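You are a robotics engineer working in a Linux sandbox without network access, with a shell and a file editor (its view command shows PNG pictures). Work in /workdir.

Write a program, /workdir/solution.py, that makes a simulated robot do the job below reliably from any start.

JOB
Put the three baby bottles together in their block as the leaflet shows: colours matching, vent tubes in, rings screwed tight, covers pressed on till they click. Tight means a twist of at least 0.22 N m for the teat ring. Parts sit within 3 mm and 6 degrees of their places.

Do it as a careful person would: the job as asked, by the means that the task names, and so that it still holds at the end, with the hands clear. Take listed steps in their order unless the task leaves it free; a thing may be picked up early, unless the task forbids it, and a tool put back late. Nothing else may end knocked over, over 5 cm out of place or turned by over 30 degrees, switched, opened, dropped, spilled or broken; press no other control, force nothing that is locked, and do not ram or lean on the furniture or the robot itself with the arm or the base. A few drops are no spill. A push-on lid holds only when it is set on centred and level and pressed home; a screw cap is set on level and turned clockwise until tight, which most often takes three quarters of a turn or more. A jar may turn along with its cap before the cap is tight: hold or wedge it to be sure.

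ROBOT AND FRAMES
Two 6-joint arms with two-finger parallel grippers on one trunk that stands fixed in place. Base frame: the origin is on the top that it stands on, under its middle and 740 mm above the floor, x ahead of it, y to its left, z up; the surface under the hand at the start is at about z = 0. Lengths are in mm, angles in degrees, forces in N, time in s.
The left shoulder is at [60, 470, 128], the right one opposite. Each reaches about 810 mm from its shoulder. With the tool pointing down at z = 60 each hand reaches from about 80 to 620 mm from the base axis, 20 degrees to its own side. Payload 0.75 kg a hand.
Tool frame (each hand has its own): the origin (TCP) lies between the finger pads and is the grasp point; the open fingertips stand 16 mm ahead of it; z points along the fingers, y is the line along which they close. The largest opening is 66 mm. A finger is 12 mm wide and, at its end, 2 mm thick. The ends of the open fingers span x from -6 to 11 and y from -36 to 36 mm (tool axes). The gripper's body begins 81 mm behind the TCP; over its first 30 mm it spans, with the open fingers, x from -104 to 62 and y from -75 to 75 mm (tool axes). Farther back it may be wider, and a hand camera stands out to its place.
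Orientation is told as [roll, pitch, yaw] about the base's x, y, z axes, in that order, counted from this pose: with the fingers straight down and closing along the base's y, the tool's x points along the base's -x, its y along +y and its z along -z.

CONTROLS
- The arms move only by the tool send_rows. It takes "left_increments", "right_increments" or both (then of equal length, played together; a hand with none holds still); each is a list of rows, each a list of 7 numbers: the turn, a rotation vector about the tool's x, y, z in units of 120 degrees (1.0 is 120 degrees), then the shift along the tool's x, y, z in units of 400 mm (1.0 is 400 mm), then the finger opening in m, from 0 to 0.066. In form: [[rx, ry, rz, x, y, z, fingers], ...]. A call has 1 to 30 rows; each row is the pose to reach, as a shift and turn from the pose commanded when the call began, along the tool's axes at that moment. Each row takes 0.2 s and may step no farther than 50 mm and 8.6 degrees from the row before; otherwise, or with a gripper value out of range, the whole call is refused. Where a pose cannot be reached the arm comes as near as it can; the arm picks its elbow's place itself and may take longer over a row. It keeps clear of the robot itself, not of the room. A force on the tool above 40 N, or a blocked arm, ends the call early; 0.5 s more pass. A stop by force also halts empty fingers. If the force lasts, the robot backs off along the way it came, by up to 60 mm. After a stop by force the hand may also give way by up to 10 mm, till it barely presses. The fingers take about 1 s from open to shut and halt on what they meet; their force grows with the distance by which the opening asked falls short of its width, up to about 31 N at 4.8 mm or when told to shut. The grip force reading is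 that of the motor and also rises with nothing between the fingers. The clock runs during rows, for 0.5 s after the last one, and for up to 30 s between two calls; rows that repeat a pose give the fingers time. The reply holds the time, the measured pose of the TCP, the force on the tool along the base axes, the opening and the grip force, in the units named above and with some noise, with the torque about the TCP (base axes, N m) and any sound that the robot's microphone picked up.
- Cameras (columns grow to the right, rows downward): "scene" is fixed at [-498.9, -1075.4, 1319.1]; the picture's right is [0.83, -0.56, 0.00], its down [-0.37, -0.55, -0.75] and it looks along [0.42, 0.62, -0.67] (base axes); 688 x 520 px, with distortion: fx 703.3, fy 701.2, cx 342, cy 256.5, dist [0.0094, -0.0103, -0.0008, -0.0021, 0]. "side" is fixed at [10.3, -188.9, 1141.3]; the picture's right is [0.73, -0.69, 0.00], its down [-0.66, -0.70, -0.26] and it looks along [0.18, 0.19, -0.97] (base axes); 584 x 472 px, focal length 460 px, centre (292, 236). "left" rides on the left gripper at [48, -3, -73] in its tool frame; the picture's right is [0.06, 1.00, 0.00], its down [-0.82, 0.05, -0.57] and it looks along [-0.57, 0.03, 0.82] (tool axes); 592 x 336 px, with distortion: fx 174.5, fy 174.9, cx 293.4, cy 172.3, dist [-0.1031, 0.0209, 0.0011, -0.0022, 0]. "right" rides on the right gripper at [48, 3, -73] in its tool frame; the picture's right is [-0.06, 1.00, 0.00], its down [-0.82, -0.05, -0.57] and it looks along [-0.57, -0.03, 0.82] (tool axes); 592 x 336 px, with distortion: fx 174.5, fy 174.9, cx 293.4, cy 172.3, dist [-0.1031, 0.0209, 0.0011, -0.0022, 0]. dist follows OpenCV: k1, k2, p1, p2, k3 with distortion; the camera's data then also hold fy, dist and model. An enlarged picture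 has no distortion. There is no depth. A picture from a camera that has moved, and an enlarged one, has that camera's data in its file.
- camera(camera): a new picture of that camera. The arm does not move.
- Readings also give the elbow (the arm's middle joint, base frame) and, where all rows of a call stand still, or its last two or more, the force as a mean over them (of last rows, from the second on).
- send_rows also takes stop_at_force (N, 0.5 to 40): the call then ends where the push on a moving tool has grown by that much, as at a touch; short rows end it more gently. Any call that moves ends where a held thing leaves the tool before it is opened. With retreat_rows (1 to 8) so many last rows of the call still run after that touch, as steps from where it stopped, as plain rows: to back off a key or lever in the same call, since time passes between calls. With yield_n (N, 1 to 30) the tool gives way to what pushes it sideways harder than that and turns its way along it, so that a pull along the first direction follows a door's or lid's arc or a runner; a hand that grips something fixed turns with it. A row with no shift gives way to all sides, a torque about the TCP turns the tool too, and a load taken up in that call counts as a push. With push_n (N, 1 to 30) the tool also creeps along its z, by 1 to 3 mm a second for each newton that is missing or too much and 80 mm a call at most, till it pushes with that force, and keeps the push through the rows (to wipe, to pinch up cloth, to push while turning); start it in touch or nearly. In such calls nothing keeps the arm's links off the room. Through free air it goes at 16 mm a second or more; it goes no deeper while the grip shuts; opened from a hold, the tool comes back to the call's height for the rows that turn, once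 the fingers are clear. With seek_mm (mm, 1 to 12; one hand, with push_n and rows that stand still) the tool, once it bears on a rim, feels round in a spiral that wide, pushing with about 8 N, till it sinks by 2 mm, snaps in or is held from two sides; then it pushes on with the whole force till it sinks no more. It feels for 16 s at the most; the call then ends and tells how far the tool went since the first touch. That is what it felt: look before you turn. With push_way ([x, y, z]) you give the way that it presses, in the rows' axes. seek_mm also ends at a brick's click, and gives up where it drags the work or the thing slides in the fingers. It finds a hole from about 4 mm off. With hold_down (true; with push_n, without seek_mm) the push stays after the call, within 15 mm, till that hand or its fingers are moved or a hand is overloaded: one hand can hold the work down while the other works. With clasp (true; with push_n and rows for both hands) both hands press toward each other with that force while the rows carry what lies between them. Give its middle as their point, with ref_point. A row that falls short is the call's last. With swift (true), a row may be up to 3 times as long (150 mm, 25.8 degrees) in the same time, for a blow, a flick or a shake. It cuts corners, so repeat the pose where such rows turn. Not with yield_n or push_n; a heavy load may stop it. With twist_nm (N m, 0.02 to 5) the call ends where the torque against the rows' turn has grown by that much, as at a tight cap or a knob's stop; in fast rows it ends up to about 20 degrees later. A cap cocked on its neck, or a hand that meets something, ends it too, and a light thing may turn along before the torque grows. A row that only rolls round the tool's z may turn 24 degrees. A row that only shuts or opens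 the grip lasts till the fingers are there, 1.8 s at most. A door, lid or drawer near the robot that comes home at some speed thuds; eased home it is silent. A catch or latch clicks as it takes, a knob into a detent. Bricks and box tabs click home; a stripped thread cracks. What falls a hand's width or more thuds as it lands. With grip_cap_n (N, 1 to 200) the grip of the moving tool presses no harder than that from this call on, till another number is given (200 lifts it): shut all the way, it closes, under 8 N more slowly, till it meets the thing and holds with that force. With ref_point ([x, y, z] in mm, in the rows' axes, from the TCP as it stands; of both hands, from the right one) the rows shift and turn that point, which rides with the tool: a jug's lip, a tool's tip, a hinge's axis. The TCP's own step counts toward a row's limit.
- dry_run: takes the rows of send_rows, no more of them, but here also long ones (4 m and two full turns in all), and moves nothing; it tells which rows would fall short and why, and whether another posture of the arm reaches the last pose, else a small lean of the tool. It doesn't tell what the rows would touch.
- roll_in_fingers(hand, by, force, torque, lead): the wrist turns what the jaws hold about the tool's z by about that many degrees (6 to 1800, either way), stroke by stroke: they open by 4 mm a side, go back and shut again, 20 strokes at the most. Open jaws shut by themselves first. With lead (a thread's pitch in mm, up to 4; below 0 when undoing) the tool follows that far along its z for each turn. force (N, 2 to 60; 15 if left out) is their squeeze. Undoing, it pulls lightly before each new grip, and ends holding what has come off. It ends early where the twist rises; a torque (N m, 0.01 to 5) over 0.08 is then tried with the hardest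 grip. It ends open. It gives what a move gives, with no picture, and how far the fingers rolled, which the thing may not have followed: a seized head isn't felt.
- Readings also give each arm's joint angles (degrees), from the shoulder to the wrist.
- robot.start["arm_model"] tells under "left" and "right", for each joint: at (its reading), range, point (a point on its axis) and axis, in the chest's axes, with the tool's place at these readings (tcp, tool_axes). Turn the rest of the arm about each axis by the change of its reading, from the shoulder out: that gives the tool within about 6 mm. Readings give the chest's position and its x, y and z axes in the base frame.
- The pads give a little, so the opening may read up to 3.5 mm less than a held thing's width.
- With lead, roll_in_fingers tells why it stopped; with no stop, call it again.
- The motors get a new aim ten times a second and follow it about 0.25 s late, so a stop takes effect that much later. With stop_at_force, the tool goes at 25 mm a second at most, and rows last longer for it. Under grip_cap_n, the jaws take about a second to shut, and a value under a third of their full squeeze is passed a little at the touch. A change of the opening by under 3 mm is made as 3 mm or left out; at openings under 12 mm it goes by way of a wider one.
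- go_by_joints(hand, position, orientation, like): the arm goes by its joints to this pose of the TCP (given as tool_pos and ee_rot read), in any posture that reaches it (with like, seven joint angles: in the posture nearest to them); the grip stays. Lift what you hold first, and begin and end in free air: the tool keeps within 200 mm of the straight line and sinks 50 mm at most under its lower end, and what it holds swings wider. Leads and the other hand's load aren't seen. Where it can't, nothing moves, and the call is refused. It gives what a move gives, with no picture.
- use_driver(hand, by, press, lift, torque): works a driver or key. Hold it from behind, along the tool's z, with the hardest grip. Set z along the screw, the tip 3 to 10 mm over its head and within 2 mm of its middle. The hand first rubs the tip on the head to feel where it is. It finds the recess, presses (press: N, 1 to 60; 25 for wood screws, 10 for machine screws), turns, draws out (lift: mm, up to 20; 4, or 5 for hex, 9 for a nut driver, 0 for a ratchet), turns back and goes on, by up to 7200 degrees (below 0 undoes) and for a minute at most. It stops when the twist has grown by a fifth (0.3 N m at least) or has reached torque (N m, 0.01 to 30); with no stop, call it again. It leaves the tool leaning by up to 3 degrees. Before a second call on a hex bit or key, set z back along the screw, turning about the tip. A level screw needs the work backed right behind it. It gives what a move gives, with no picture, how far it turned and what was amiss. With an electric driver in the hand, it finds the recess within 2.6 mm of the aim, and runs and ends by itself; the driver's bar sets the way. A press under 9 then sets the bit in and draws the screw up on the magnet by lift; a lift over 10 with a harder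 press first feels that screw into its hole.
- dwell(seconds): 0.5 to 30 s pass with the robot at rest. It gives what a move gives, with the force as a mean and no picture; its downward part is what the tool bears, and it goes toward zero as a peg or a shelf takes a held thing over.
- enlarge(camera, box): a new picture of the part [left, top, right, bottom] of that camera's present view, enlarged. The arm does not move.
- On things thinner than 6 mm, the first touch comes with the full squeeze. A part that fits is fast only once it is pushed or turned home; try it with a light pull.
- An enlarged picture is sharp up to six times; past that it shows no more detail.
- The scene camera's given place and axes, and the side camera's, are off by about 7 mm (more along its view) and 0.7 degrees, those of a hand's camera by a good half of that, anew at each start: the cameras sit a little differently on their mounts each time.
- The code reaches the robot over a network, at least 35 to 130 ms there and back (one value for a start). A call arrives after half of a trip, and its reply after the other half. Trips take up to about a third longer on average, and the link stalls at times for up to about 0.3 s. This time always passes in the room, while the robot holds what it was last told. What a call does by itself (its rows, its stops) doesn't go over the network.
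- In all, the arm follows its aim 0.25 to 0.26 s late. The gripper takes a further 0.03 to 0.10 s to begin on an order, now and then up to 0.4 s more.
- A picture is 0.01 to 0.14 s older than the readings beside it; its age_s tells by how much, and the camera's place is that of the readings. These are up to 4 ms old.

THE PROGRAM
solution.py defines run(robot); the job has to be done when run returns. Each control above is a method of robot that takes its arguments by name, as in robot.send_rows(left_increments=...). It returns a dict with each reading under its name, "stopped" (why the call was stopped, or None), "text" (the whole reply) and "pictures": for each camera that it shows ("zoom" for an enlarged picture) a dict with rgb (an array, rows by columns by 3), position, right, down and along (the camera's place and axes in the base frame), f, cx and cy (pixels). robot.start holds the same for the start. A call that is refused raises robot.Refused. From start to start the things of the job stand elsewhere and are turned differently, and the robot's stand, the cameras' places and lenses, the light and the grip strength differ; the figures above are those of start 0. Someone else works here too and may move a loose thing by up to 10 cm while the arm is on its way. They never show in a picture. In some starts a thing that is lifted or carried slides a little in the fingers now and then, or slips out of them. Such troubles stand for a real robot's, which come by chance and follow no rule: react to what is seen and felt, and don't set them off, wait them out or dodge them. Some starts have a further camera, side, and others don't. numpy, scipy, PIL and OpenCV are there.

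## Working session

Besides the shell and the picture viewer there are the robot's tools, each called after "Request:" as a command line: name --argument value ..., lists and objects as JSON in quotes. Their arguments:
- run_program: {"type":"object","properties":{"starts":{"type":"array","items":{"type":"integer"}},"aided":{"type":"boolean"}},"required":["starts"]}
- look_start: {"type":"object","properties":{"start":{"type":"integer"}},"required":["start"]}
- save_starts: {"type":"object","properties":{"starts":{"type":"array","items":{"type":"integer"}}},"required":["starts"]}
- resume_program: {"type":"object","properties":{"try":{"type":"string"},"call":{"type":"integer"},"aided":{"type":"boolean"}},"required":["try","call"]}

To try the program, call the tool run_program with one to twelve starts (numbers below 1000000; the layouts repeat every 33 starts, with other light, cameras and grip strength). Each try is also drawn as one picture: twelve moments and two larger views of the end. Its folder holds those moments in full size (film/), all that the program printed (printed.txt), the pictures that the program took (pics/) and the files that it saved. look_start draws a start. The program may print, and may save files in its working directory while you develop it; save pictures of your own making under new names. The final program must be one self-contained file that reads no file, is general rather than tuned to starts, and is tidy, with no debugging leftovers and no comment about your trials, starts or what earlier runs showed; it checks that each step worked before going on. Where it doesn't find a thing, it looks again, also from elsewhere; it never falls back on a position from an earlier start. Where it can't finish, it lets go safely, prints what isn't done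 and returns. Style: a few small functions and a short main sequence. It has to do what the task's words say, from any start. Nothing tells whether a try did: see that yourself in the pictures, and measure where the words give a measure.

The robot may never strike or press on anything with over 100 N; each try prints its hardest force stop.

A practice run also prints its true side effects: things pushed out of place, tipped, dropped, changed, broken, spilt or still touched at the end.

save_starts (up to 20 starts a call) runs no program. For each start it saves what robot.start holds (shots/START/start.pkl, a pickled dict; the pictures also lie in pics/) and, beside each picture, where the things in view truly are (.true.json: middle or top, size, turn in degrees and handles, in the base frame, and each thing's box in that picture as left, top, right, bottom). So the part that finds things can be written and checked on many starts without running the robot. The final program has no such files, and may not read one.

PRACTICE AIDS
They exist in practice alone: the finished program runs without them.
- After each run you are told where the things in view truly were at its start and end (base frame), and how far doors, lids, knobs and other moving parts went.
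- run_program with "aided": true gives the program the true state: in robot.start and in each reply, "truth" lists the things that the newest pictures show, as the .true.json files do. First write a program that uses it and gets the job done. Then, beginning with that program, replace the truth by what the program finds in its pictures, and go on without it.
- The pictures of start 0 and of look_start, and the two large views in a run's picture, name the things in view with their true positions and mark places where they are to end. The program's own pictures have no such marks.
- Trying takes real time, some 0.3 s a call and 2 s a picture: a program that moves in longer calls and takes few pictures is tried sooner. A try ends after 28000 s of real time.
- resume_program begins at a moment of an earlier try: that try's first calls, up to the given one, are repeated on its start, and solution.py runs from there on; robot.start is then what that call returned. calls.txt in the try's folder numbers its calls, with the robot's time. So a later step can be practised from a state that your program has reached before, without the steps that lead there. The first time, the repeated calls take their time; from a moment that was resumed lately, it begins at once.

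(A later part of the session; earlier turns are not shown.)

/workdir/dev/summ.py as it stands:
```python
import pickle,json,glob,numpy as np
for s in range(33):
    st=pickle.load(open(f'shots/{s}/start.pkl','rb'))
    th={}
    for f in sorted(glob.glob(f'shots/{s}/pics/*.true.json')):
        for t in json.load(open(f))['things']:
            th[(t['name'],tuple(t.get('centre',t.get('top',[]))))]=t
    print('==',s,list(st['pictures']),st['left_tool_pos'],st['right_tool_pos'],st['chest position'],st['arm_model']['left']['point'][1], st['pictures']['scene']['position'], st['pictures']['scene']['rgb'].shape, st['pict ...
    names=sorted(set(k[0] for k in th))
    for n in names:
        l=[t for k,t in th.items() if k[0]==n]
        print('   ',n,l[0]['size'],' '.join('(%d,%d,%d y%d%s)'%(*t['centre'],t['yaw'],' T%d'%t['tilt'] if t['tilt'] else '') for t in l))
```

```bash
cd /workdir; cat dev/ba.py; cat dev/fing.py; cat dev/fric2.py; cat solution.py; python3 dev/summ.py | head -40
```

```text
import fit0
from fit0 import *
import scipy.sparse as sp, scipy.sparse.linalg as sl
looks=[]; worlds=[]
for run in('005_start4','005_start5','005_start23','006_start4','003_start4'):
    if run[:3]=='005':
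        st,data,LOG=pickle.load(open(f'runs/{run}/data.pkl','rb')); worlds.append(truth_things(st['truth'])); w=len(worlds)-1
        L=[(d['pic'],[d['zoom']],d) for d in data]
    elif run[:3]=='006':
        st,data,LOG=pickle.load(open(f'runs/{run}/data.pkl','rb')); w=0; L=[(d['pic'],d['zs'],d) for d in data if 'tag' not in d][3:]
    else: w=0; L=[(loadpic('runs/003_start4/pics/000_scene'),[loadpic(f'runs/003_start4/pics/{i:03d}_zoom') for i in(6,7,9,10)],None)]
    for pic,zs,d in L:
        v=mkview(pic); vs=[v]+[mkview(z,v.wb) for z in zs]; p0,R0=v.p.copy(),v.R.copy()
        for u in vs: u.c=u.c-.5
        r=localize(vs if run[:3]=='005' else vs[:1],worlds[w],(10,7,4,3))
        if r and r[4]>(200 if run[:3]=='005' else 60):
            for u in vs: u.p,u.R=v.p,v.R
            looks.append(dict(vs=vs,w=w,run=run,d=d,p0=p0,R0=R0))
print(len(looks))
names=[k for k in DIM if k not in('pz','bh','bx','bz')]; extra=['fx','fy','zx','zy','b_col','b_white','b_dark','b_wood']; ex=np.zeros(len(extra)); D0=dict(DIM)
no=len(worlds)*13*3; nl=len(looks)*6; N=nl+no+len(names)+len(extra); xo=np.zeros(no)
for it in range(5):
    rows=[];R=[];W=[]
    alt=[{**DIM,k:DIM[k]+.05} for k in names]; altS=[shapes(a) for a in alt]
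    for li,l in enumerate(looks):
        T=worlds[l['w']]; cache={}
        for vi,v in enumerate(l['vs']):
            for m in measure(v,T,2.5 if v.f[0]<400 or it>1 else 7):
                t=T[m['j']]; J=np.zeros((len(m['X']),N),np.float32); g=m['g']
                J[:,li*6:li*6+6]=-np.c_[g,np.cross(m['X']-v.p,g)*np.pi/180]; o=nl+(l['w']*13+m['j'])*3
                J[:,o:o+2]=g[:,:2]
                if t.kind=='block': J[:,o+2]=np.cross(m['X']-t.p,g)[:,2]*np.pi/180
                for k,n in enumerate(names):
                    if (n in('pitch','pr','by')) if t.kind=='block' else altS[k][t.kind]!=fit0.SHAPES[t.kind]:
                        if (m['j'],k) not in cache: cache[m['j'],k]=outline(t,v.p,altS[k],alt[k])
                        X2=cache[m['j'],k][m['i']][1]
                        if len(X2)==len(m['ok']):
                            dd=((X2[m['ok']]-m['X'])*g).sum(1)/.05; J[:,nl+no+k]=np.where(np.abs(dd)<2*np.linalg.norm(g,axis=1),dd,0)
                e=N-len(extra); J[:,e+2*(vi>0):e+2*(vi>0)+2]=m['n']*(l['d'] is not None)
                J[:,e+4+{'white':1,'dark':2,'wood':3}.get(m['cls'],0)]=m['cls']!='any'
                rows.append(sp.csr_matrix(J)); R.append(m['off']-J[:,e:]@ex)
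    J=sp.vstack(rows).tocsr().astype(float); r=np.concatenate(R)
    pr=np.r_[np.tile([30,30,30,9,9,9],len(looks)),np.full(no,.3),np.full(len(names),1.5),.01,.01,.5,.5,[.5]*4]; cur=np.r_[np.zeros(nl),xo,[DIM[k]-D0[k] for k in names],ex]; d=np.zeros(N)
    for k in range(4):
        e=r-J@d; w=1/(1+(e/.7)**2)**2*.3; H=(J.T@sp.diags(w)@J).toarray()+np.diag(1/pr**2); d=np.linalg.solve(H,J.T@(w*r)-cur/pr**2)
    for li,l in enumerate(looks):
        p=l['vs'][0].p+d[li*6:li*6+3]; Rr=rv(d[li*6+3:li*6+6])@l['vs'][0].R; l['H']=H[li*6:li*6+6,li*6:li*6+6]
        for v in l['vs']: v.p,v.R=p,Rr
    for w,T in enumerate(worlds):
        for j,t in enumerate(T):
            o=nl+(w*13+j)*3; t.p[:2]+=d[o:o+2]; t.R=Rz(d[o+2])@t.R
    xo+=d[nl:nl+no]; ex+=d[-len(extra):]
    for k,n in enumerate(names): DIM[n]+=d[nl+no+k]
    fit0.SHAPES=shapes(DIM)
    print(it,len(r),np.median(np.abs(e)).round(3),dict(zip(extra,ex.round(2).tolist())),flush=True)
print({k:round(float(v),1) for k,v in DIM.items()}); print(np.abs(xo).max())
out={}
for l in looks:
    if l['run'][:3]=='005':
        v=l['vs'][0]; out.setdefault(l['run'],[]).append(dict(side=l['d']['side'],x=np.r_[v.p-l['p0'],vr(v.R@l['R0'].T)],H=l['H'],n=999,e=0,r=l['d']['r'],p0=l['p0'],R0=l['R0'],p=v.p,R=v.R))
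pickle.dump(out,open('v/cal1.pkl','wb'))
from fit0 import *
np.set_printoptions(precision=2)
def toolview(p,r,side):
    v=mkview(p); v.c=v.c-.5; P=np.array(r[side+'_tool_pos']); R=rpy(r[side+'_ee_rot']); v.p=R.T@(v.p-P); v.R=R.T@v.R; v.p0,v.R0=v.p.copy(),v.R.copy(); v.gap=r[side+'_finger_gap']; v.dark=0; return v
st,data,LOG=pickle.load(open('runs/007_start23/data.pkl','rb'))
groups=[[toolview(d[k],d['r'],side) for d in data if d['side']==side for k in('pic','zoom')] for side in('left','right')]
for s in range(33):
    st=pickle.load(open(f'shots/{s}/start.pkl','rb'))
    for side in('left','right'): groups.append([toolview(st['pictures'][side],st,side)])
# params: P1 x,y ; A end x,y (z=-20) ; P2 x,y ; C end x,y (z=-50); tip z
F=np.array([6,1.5,16,17,-3,0,-16,0,16.])
def pts(F,gap):
    P1=np.array([F[0],F[1],F[8]]);A=np.array([F[2],F[3],-14]);P2=np.array([F[4],F[5],F[8]]);C=np.array([F[6],F[7],-45]);B=np.array([F[0],F[5],F[8]])
    X=[];N=[]
    for a,b,n,m in((P1,A,(1,.3,.3),14),(B,P2,(0,-1,.3),4),(P2,C,(-.3,-1,0),16)):
        t=np.linspace(.15,.85,m) if m==4 else np.linspace(.08,1,m)
        X.append(a+t[:,None]*(b-a)+[0,gap/2,0]); N.append(np.tile(np.r_[b-a,n],(m,1)))
    X=np.vstack(X);N=np.vstack(N); return np.vstack([X,X*[1,-1,1]]),np.vstack([N,N*[1,-1,1,1,-1,1]])
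def find(v,X,N,reach):
    T,n=N[:,:3],N[:,3:]; Nn=np.cross(T,X-v.p); Nn/=np.linalg.norm(Nn,axis=1)[:,None]; Nn*=np.sign((Nn*n).sum(1))[:,None]
    return edges(v,'finger',X,Nn,reach)
import fit0
src=open('dev/fit0.py').read()
mount=np.zeros((len(groups),6))
for it,reach in enumerate((16,14,12,9,7,5,4,3,2.5,2.5,2,2)):
    Js=[];rs=[];N=len(groups)*6+9
    for gi,G in enumerate(groups):
        for v in G:
            v.p=v.p0+mount[gi,:3]; v.R=rv(mount[gi,3:])@v.R0; X,Nn=pts(F,v.gap)
            ok,off,g,u,n,_=find(v,X,Nn,reach*(2 if v.f[0]>200 else 1)); J=np.zeros((len(X),N)); J[:,gi*6:gi*6+6]=-np.c_[g,np.cross(X-v.p,g)*np.pi/180]
            for k in range(9): J[:,-9+k]=((pts(F+np.eye(9)[k],v.gap)[0]-X)*g).sum(1)
            Js.append(J[ok]); rs.append(off[ok])
    J=np.vstack(Js);r=np.concatenate(rs); pr=np.r_[np.tile([2.5,2.5,2.5,.3,.3,.3],len(groups)),[20]*9]; cur=np.r_[mount.ravel(),np.zeros(9)]; d=np.zeros(N)
    for k in range(6):
        e=r-J@d; w=1/(1+(e/max(reach/4,.5))**2)**2*(.02 if reach>6 else 1); H=J.T@(J*w[:,None])+np.diag(1/pr**2); d=np.linalg.solve(H,J.T@(w*r)-cur/pr**2)
    mount+=d[:-9].reshape(-1,6); F+=d[-9:]
    if it%3==2: print(len(r),np.median(np.abs(e)).round(2),F)
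print(np.sqrt(np.diag(np.linalg.inv(H)))[-9:],np.sqrt(np.diag(np.linalg.inv(H)))[12:18])
print('mean',mount[2::2].mean(0),mount[3::2].mean(0),'sd',mount[2::2].std(0),mount[3::2].std(0))
for s in(4,5,23): print(s,mount[2+2*s],mount[3+2*s])
print(mount[:2])
ims=[]
for v in(groups[0][0],groups[0][5],groups[11][0]):
    im=v.rgb[:335,:,::-1].copy(); draw(im,v.proj(pts(F,v.gap)[0]),(0,0,255)); ims.append(im[:334])
cv2.imwrite('v/a.png',np.hstack(ims))
from geo import *
np.set_printoptions(precision=2,formatter={'float':lambda x:'%5.2f'%x})
log=pickle.load(open('runs/008_start26/data.pkl','rb')); s='right'; q0=0
for tag,Qc,r in log[11:45]:
    p=np.array(r[s+'_tool_pos']); F=np.array(r[s+'_wrist_force']); T=np.array(r[s+'_torque']); A=axes(s,r[s+'_joint angles']); q=ik(s,p,rpy(r[s+'_ee_rot']))
    tau=np.array([w@(np.cross(p-a,F)/1000+T) for a,w in A])
    print(tag[:3],'dq',np.clip(q-q0,-9,9),'E',Qc[s]-q,'tau',tau,'r%d'%np.hypot(*(p-SH[s])[:2])); q0=q
import sys; sys.path.insert(0,'/workdir/dev')
from geo import *
def run(robot):
    rng=np.random.default_rng(2); C={}; Q={}; log=[]
    for side in SH:
        p=np.array([350,SH[side][1],260]); r=robot.go_by_joints(hand=side,position=p.tolist(),orientation=[0,0,0]); C[side]=(p,ori()); Q[side]=ik(side,p,ori())
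    def to(Qn,hold,tag):
        n=1
        for s in SH:
            p,R=fk(s,Qn[s]); n=max(n,int(np.linalg.norm(p-C[s][0])/25+1),int(np.abs(Qn[s]-Q[s]).max()/4+1))
        rows={}
        for s in SH:
            p0,R0=C[s]; rr=[]
            for i in range(1,n+1):
                p,R=fk(s,Q[s]+(Qn[s]-Q[s])*i/n); rr.append([*(vr(R0.T@R)/120).tolist(),*(R0.T@(p-p0)/400).tolist(),.066])
            rows[s+'_increments']=rr+rr[-1:]*hold; C[s]=(p,R); Q[s]=Qn[s].copy()
        r=robot.send_rows(**rows); log.append((tag,{s:Q[s].copy() for s in SH},r))
        if r['stopped']: print(r['stopped'])
    for k in range(10):
        Qn={}
        for s in SH:
            while 1:
                rad=rng.uniform(230,560); az=rng.uniform(-15,5) if rad>420 else rng.uniform(-40,5); az*=np.sign(SH[s][1]); q=ik(s,SH[s]+Rz(az)@[rad,0,rng.uniform(60,130)],Rz(az)@Ry(rng.uniform(-30,0))@Rz(rng.uniform(-30,30))@DOWN)
                if q is not None and q[2]>25 and q[4]<118: break
            Qn[s]=q
        to(Qn,0,'big'); to(Qn,2,'wait')
        for j in range(3):
            to({s:Q[s]+rng.choice([-1,1],6)*rng.uniform(1.5,3,6) for s in SH},0,'mid')
        to(Q,2,'wait')
        for j in range(5):
            to({s:Q[s]+rng.normal(size=6)*.4 for s in SH},0,'small')
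    pickle.dump(log,open('data.pkl','wb'))
== 0 ['scene', 'right', 'left', 'side'] [303.1, 289.6, 332.7] [394.6, -470.7, 202.1] [0.2, 0.1, 128.1] [60.0, 470.0, 0.0] [ -498.9 -1075.4  1319.1] (520, 688, 3) 703.3 (336, 592, 3) 174.5
    bottle block [290.0, 90.0, 30.0] (163,148,15 y-105)
    bottle leaflet [420.0, 193.0, 265.0] (586,87,133 y-83)
    milk filters box [160.0, 60.0, 160.0] (725,-740,80 y-83)
    teat cover [50.0, 50.0, 49.0] (306,34,25 y-129) (375,-170,25 y53) (294,-383,25 y172)
    teat ring [50.0, 50.0, 53.0] (142,-305,27 y116) (149,-198,27 y139) (379,181,27 y176)
    tube stand [200.0, 70.0, 84.0] (420,444,42 y-96)
    vent tube [36.0, 36.0, 85.0] (475,453,43 y106) (504,371,43 y109) (193,452,12 y3 T78)
    vented bottle [54.0, 54.0, 112.0] (247,561,56 y-42) (300,356,56 y87) (298,153,56 y23)
== 1 ['scene', 'right', 'left', 'side'] [395.9, 470.2, 263.8] [314.1, -420.3, 270.2] [-0.2, 0.0, 128.1] [60.0, 470.0, 0.0] [ -485.9 -1061.6  1404.3] (520, 688, 3) 703.3 (336, 592, 3) 174.5
    bottle block [290.0, 90.0, 30.0] (291,-128,15 y-176)
    spare teats box [110.0, 60.0, 150.0] (725,470,75 y-83)
    teat cover [50.0, 50.0, 49.0] (419,-285,25 y64) (542,-422,25 y127) (341,-564,25 y75)
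    teat ring [50.0, 50.0, 53.0] (325,-279,27 y94) (237,-379,27 y-69) (196,71,27 y-144)
    tube stand [200.0, 70.0, 84.0] (409,264,42 y-89)
    vent tube [36.0, 36.0, 85.0] (397,103,43 y-24) (423,338,16 y126 T75) (297,52,43 y124)
    vented bottle [54.0, 54.0, 112.0] (500,386,56 y-179) (249,312,56 y-62) (168,216,56 y-77)
== 2 ['scene', 'right', 'left', 'side'] [347.0, 61.5, 215.6] [334.6, -250.9, 218.8] [0.1, -0.1, 128.0] [60.0, 470.0, 0.0] [-442.7  664.3 1159.6] (520, 688, 3) 703.3 (336, 592, 3) 174.5
    bottle block [290.0, 90.0, 30.0] (181,-27,15 y-76)
    bottle leaflet [420.0, 193.0, 265.0] (539,-146,133 y-83)
    teat cover [50.0, 50.0, 49.0] (152,-353,25 y148) (436,-454,25 y99) (228,-437,25 y-130)
    teat ring [50.0, 50.0, 53.0] (318,-219,27 y-161) (295,-301,27 y178) (108,-250,27 y-106)
    tube stand [200.0, 70.0, 84.0] (355,280,42 y-90)
    vent tube [36.0, 36.0, 85.0] (146,389,53 y-101 T3) (376,80,43 y152) (323,427,43 y68)
    vented bottle [54.0, 54.0, 112.0] (129,274,56 y-119) (332,-97,56 y174) (245,348,56 y-83)
== 3 ['scene', 'right', 'left', 'side'] [349.8, 42.2, 216.8] [338.7, -244.4, 219.8] [0.0, -0.0, 127.9] [60.0, 470.0, 0.0] [-592.9 1364.6 1039.8] (520, 688, 3) 703.3 (336, 592, 3) 174.5
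    bottle block [290.0, 90.0, 30.0] (202,-163,15 y-97)
    bottle leaflet [420.0, 193.0, 265.0] (606,80,133 y-93)
    teat cover [50.0, 50.0, 49.0] (359,-362,25 y88) (400,-64,25 y92) (381,-166,25 y77)
    teat ring [50.0, 50.0, 53.0] (274,-363,27 y-15) (395,-264,27 y-13) (419,25,27 y-26)
    tube stand [200.0, 70.0, 84.0] (405,330,42 y-90)
    vent tube [36.0, 36.0, 85.0] (352,201,43 y-22) (300,33,43 y14) (221,100,12 y179 T78)
    vented bottle [54.0, 54.0, 112.0] (321,510,56 y-74) (70,290,56 y-122) (209,267,56 y76)
== 4 ['scene', 'right', 'left', 'side'] [395.4, 470.7, 262.6] [371.7, -407.1, 269.8] [-0.0, 0.0, 128.1] [60.0, 470.0, 0.0] [-156.1  463.9  951.3] (520, 688, 3) 619.9 (336, 592, 3) 174.5
    bottle block [290.0, 90.0, 30.0] (208,-102,15 y-57)
    bottle leaflet [420.0, 193.0, 265.0] (590,-74,133 y-90)
    spare teats box [110.0, 60.0, 150.0] (725,420,75 y-83)
    teat cover [50.0, 50.0, 49.0] (367,-330,25 y167) (373,-111,25 y-163) (352,-513,25 y-89)
    teat ring [50.0, 50.0, 53.0] (253,-329,27 y177) (289,-431,27 y-161) (442,-408,27 y157)
    tube stand [200.0, 70.0, 84.0] (405,230,42 y-90)Traceback (most recent call last):
  File "/workdir/dev/summ.py", line 12, in <module>
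    print('   ',n,l[0]['size'],' '.join('(%d,%d,%d y%d%s)'%(*t['centre'],t['yaw'],' T%d'%t['tilt'] if t['tilt'] else '') for t in l))
    ~~~~~^^^^^^^^^^^^^^^^^^^^^^^^^^^^^^^^^^^^^^^^^^^^^^^^^^^^^^^^^^^^^^^^^^^^^^^^^^^^^^^^^^^^^^^^^^^^^^^^^^^^^^^^^^^^^^^^^^^^^^^^^^^^
BrokenPipeError: [Errno 32] Broken pipe
```

View /workdir/start0/pics/000_scene.png

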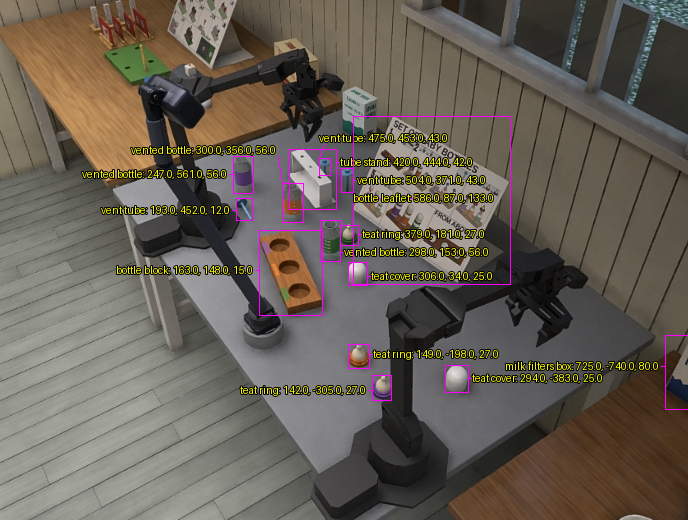

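```bash
cd /workdir; cat dev/cal2.py; python3 dev/cal2.py 2>&1 | tail -30; cat runs/008_start26/calls.txt | head -8; python3 - <<'E'
import pickle
log=pickle.load(open('/workdir/runs/008_start26/data.pkl','rb'))
print(log[3][2]['text'])
E
```

```text
from fit0 import *
out=pickle.load(open('v/cal1.pkl','rb'))
def axes(side,q):
    q=q6(q)*SG[side]; R=Rz(q[0]); A=[(SH[side],np.array([0,0,1.])),(SH[side],R[:,1])]; R=R@Ry(q[1]); e=SH[side]+R@[59.55,0,300]; A.append((e,R[:,1])); R=R@Ry(q[2]-90); w=e+R@[300,0,0]
    A.append((w,R[:,0])); R=R@Rx(q[3]); A.append((w,R[:,1])); R=R@Ry(q[4]); A.append((w,R[:,0])); return A
for run,o in out.items():
  for side in('left','right'):
    L=[d for d in o if d['side']==side and d['n']>230 and d['e']<.6]
    print(run,side,len(L),'mean x',np.mean([d['x'] for d in L],0),'sd',np.std([d['x'] for d in L],0))
    def design(d,mode):
        q=d['r'][side+'_joint angles']; p,R=fk(side,q); c=d['p0']; cols=[]; k=np.pi/180
        A=axes(side,q)
        for a,w in A: cols.append(np.r_[np.cross(w,c-a)*k,w])
        for i in range(3): cols.append(np.r_[R[:,i],0,0,0])
        for i in range(3): cols.append(np.r_[0,0,0,R[:,i]])
        pr=[2]*6+[4]*3+[1]*3
        if mode>=1:
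            for i in(1,2,3,4):
                a,w=A[i]; m=np.cross(p-R[:,2]*100-a,[0,0,-1])@w/300; cols.append(np.r_[np.cross(w,c-a)*k,w]*m); pr.append(1.5)
        if mode>=2:
            for i in range(3): cols.append(np.eye(6)[i]); pr.append(5)
            for i in range(2): w=np.eye(3)[i]; cols.append(np.r_[np.cross(w,c-SH[side])*k,w]); pr.append(1)
        return np.array(cols).T,np.array(pr)
    for mode in(0,1,2):
        Hs=0;b=0
        for d in L:
            J,pr=design(d,mode); W=np.linalg.inv(np.linalg.inv(d['H'])*2+np.diag([.5,.5,.5,.1,.1,.1])**2); Hs=Hs+J.T@W@J; b=b+J.T@W@d['x']
        th=np.linalg.solve(Hs+np.diag(1/pr**2.),b)
        E=np.array([d['x']-design(d,mode)[0]@th for d in L])
        print('  ',mode,'res',np.array2string(np.median(np.abs(E),0)*1.48,precision=2),np.array2string(th,precision=1))
005_start4 left 22 mean x [ 1.8 -0.5 -0.3 -1.8  0.3 -0.2] sd [1.8 2.  3.5 0.5 0.5 0.4]
   0 res [0.9  0.8  1.26 0.08 0.15 0.09] [ 0.5 -0.6  0.3 -1.8 -1.1  0.5 -0.6  2.6  2.7 -0.2  0.   0.3]
   1 res [0.96 0.8  1.21 0.09 0.13 0.08] [ 0.5 -0.6  1.1 -1.8 -1.3  0.5 -0.6  2.7  2.  -0.2  0.   0.3  0.  -0.6 -1.7  0.1]
   2 res [0.81 0.52 1.4  0.08 0.1  0.04] [ 0.7 -0.4  1.8 -1.6 -1.6  0.9 -0.2  3.7  3.6 -0.1 -0.   0.1  0.1 -1.  -1.   1.1 -2.2 -2.2  3.8 -0.3  0.1]
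005_start4 right 24 mean x [ 4.2 -9.8 11.5 -1.   1.9  2.9] sd [4.3 2.5 2.8 0.8 0.6 0.4]
   0 res [2.55 1.76 0.81 0.22 0.51 0.11] [-1.4  0.2 -0.6  1.4  2.3 -3.4  3.2 -1.6 -9.1  0.2 -0.1 -1.1]
   1 res [2.47 1.94 0.69 0.25 0.48 0.1 ] [-1.4  0.6 -1.2  1.4  2.3 -3.4  3.4 -1.8 -9.6  0.1 -0.2 -1.1 -0.2  0.5 -1.2 -0.4]
   2 res [0.57 0.41 0.31 0.06 0.15 0.03] [ -0.5  -0.    0.1   1.5   2.   -2.9   4.   -0.9 -10.2   0.3  -0.2  -0.7   0.    0.1   0.5  -0.    8.4  -1.5   1.7   0.1   0.1]
005_start5 left 24 mean x [ 4.5  1.6  2.7  1.   0.9 -0.3] sd [1.6 1.5 0.8 0.2 0.2 0.2]
   0 res [1.56 0.68 0.82 0.11 0.26 0.05] [ 0.2  0.4 -0.8 -0.1  1.4  0.7 -2.   2.8 -0.5 -0.1  0.4 -0.3]
   1 res [1.44 0.67 0.66 0.09 0.29 0.05] [ 0.2  0.9 -1.1 -0.1  1.4  0.7 -1.4  2.9 -0.8 -0.1  0.3 -0.2 -0.3  0.2  0.1 -0.3]
   2 res [0.57 0.31 0.24 0.07 0.08 0.03] [ 0.  -0.4  0.2  0.1  1.3  0.4 -0.8  2.7 -0.  -0.2  0.3 -0.1  0.1 -0.5  0.6  0.7  2.7 -2.1  1.2  0.1  0.5]
005_start5 right 22 mean x [ 3.1 -6.1  6.1 -0.4  1.7  0.1] sd [2.7 1.7 1.6 0.4 0.3 0.2]
   0 res [3.78 1.32 1.09 0.14 0.66 0.13] [-0.9 -0.2 -0.2  0.9  1.3 -0.9  2.1 -0.6 -3.6 -0.1  0.3 -0.1]
   1 res [3.38 1.61 0.85 0.2  0.57 0.13] [-0.9  0.3  0.1  0.9  1.3 -0.9  2.5 -0.9 -3.8 -0.1  0.2 -0.1 -0.3 -0.4 -0.3  0.8]
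   2 res [0.53 0.39 0.38 0.1  0.09 0.03] [-0.3 -0.3  0.5  0.8  1.  -0.4  2.8 -0.3 -2.  -0.1  0.2 -0.1 -0.  -0.2  1.4  1.   5.5 -0.6  3.7  0.2  0.4]
005_start23 left 22 mean x [ 3.6  2.   0.6 -1.5  0.2 -1.7] sd [2.4 2.6 2.8 0.3 0.8 0.3]
   0 res [0.55 0.74 0.72 0.07 0.13 0.07] [ 0.4 -0.6  0.7 -1.3 -1.   2.1 -1.9  3.1  0.2  0.  -0.2  0.2]
   1 res [0.57 0.83 0.71 0.1  0.09 0.08] [ 0.4 -0.9  1.5 -1.3 -1.1  2.1 -2.2  3.1  0.1  0.  -0.1  0.2  0.2 -0.7  0.4  0.2]
   2 res [0.34 0.37 0.58 0.06 0.08 0.05] [ 0.4 -0.2  0.3 -1.2 -1.3  1.9 -3.2  2.5  1.1 -0.1 -0.1  0.3  0.   0.1  0.2 -0.2 -2.5  2.8  2.1 -0.1  0.2]
005_start23 right 23 mean x [-1.8 -0.5  4.4  2.   1.9 -1.8] sd [1.9 2.2 2.2 0.4 0.5 0.3]
   0 res [1.28 0.57 0.81 0.14 0.26 0.06] [-0.9 -0.7  0.5  2.6 -0.5  0.6  1.   1.  -2.4 -0.   0.   0.2]
   1 res [1.24 0.63 0.62 0.15 0.23 0.06] [-0.9 -0.9  0.9  2.6 -0.6  0.6  0.8  1.1 -2.2 -0.   0.1  0.2  0.1 -0.4  0.3  0.2]
   2 res [0.53 0.38 0.26 0.09 0.07 0.03] [-0.8 -0.4  0.3  2.5 -0.8  0.8  0.5  1.7 -1.2  0.1  0.1  0.1  0.1 -0.   0.4  0.2 -0.9 -2.2  2.6  0.2  0.3]
1 1.0 s go_by_joints
2 1.9 s go_by_joints
3 4.3 s send_rows
4 5.4 s send_rows
5 6.4 s send_rows
6 7.3 s send_rows
7 8.3 s send_rows
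8 9.4 s send_rows
clock: 7.3
left_tool_pos: [349.8, 343.1, 263.7]
left_ee_rot: [4.8, -26.4, -26.8]
left_wrist_force: [0.9, -0.4, -3.9]
left_torque: [-0.15, -0.05, 0.05]
left_finger_gap: 65.9
left_grasp_force: 0.0
left_joint angles: [26.7, -24.9, 0.0, 111.7, -5.2, 66.9, 1.9]
left_elbow: [-3.9, 502.1, 425.1]
right_tool_pos: [537.2, -379.7, 215.3]
right_ee_rot: [-4.8, -25.0, 21.0]
right_wrist_force: [-7.4, -1.0, -3.3]
right_torque: [-0.02, 0.13, -0.08]
right_finger_gap: 65.9
right_grasp_force: 0.1
right_joint angles: [10.9, 8.0, 0.0, 86.1, -0.6, 60.6, -8.9]
right_elbow: [158.8, -450.8, 417.0]
left joints allow a turn about the tool's z of: [170.0, -170.0]
right joints allow a turn about the tool's z of: [180.0, -160.0]
chest position: [0.1, 0.1, 128.1]
chest axes: [[1.0, 0.0, 0.0], [0.0, 1.0, 0.0], [0.0, 0.0, 1.0]]
```

```bash
cd /workdir; python3 - <<'E'
import pickle,cv2,numpy as np
st,data,LOG=pickle.load(open('runs/005_start5/data.pkl','rb'))
print({k:(v if k!='rgb' else 0) for k,v in data[3]['pic'].items()})
print(st['arm_model']['left'])
st2,d2,_=pickle.load(open('runs/007_start23/data.pkl','rb'))
print([ (d['side'],d['r'][d['side']+'_finger_gap']) for d in d2])
a=np.vstack([np.hstack([data[3]['pic']['rgb'],data[30]['pic']['rgb']]),np.hstack([d2[4]['pic']['rgb'],d2[2]['pic']['rgb']])])
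cv2.imwrite('v/a.png',a[:,:,::-1])
E
```

```text
{'position': array([157.9,  92. , 299.7]), 'right': array([-0.0152,  0.9714, -0.237 ]), 'down': array([0.7637, 0.1642, 0.6242]), 'along': array([ 0.6453, -0.1716, -0.7444]), 'f': 174.5, 'cx': 293.4, 'cy': 172.3, 'fy': 174.9, 'dist': array([-0.1031,  0.0209,  0.0011, -0.0022,  0.    ]), 'model': 'radial', 'age_s': 0.091, 'rgb': 0}
{'at': [40.4, 6.74, 0.0, 83.57, -0.01, 90.95, 40.14], 'range': [[-175.0, 175.0], [-104.0, 70.0], [0.0, 0.0], [2.0, 178.0], [-175.0, 175.0], [-105.0, 126.0], [-175.0, 175.0]], 'point': [[60.0, 470.0, -48.0], [60.0, 470.0, 0.0], [60.0, 470.0, 0.0], [131.8, 408.9, 291.0], [284.2, 279.2, 289.9], [360.3, 214.4, 289.3], [358.6, 215.9, 184.6]], 'axis': [[0.0, 0.0, -1.0], [0.6481, 0.7616, 0.0], [0.0, 0.0, 0.0], [0.6481, 0.7616, 0.0], [-0.7616, 0.6481, 0.0054], [0.6481, 0.7616, 0.0002], [0.0167, -0.0144, 0.9998]], 'slides': [False, False, False, False, False, False, False], 'tcp': [357.1, 217.3, 89.7], 'tool_axes': [[-0.9999, 0.0036, 0.016], [0.0039, 0.9999, 0.0144], [-0.0159, 0.0144, -0.9998]]}
[('left', 66.0), ('left', 49.9), ('left', 36.1), ('left', 22.1), ('left', 12.0), ('right', 66.0), ('right', 49.9), ('right', 36.1), ('right', 22.1), ('right', 12.0)]
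```

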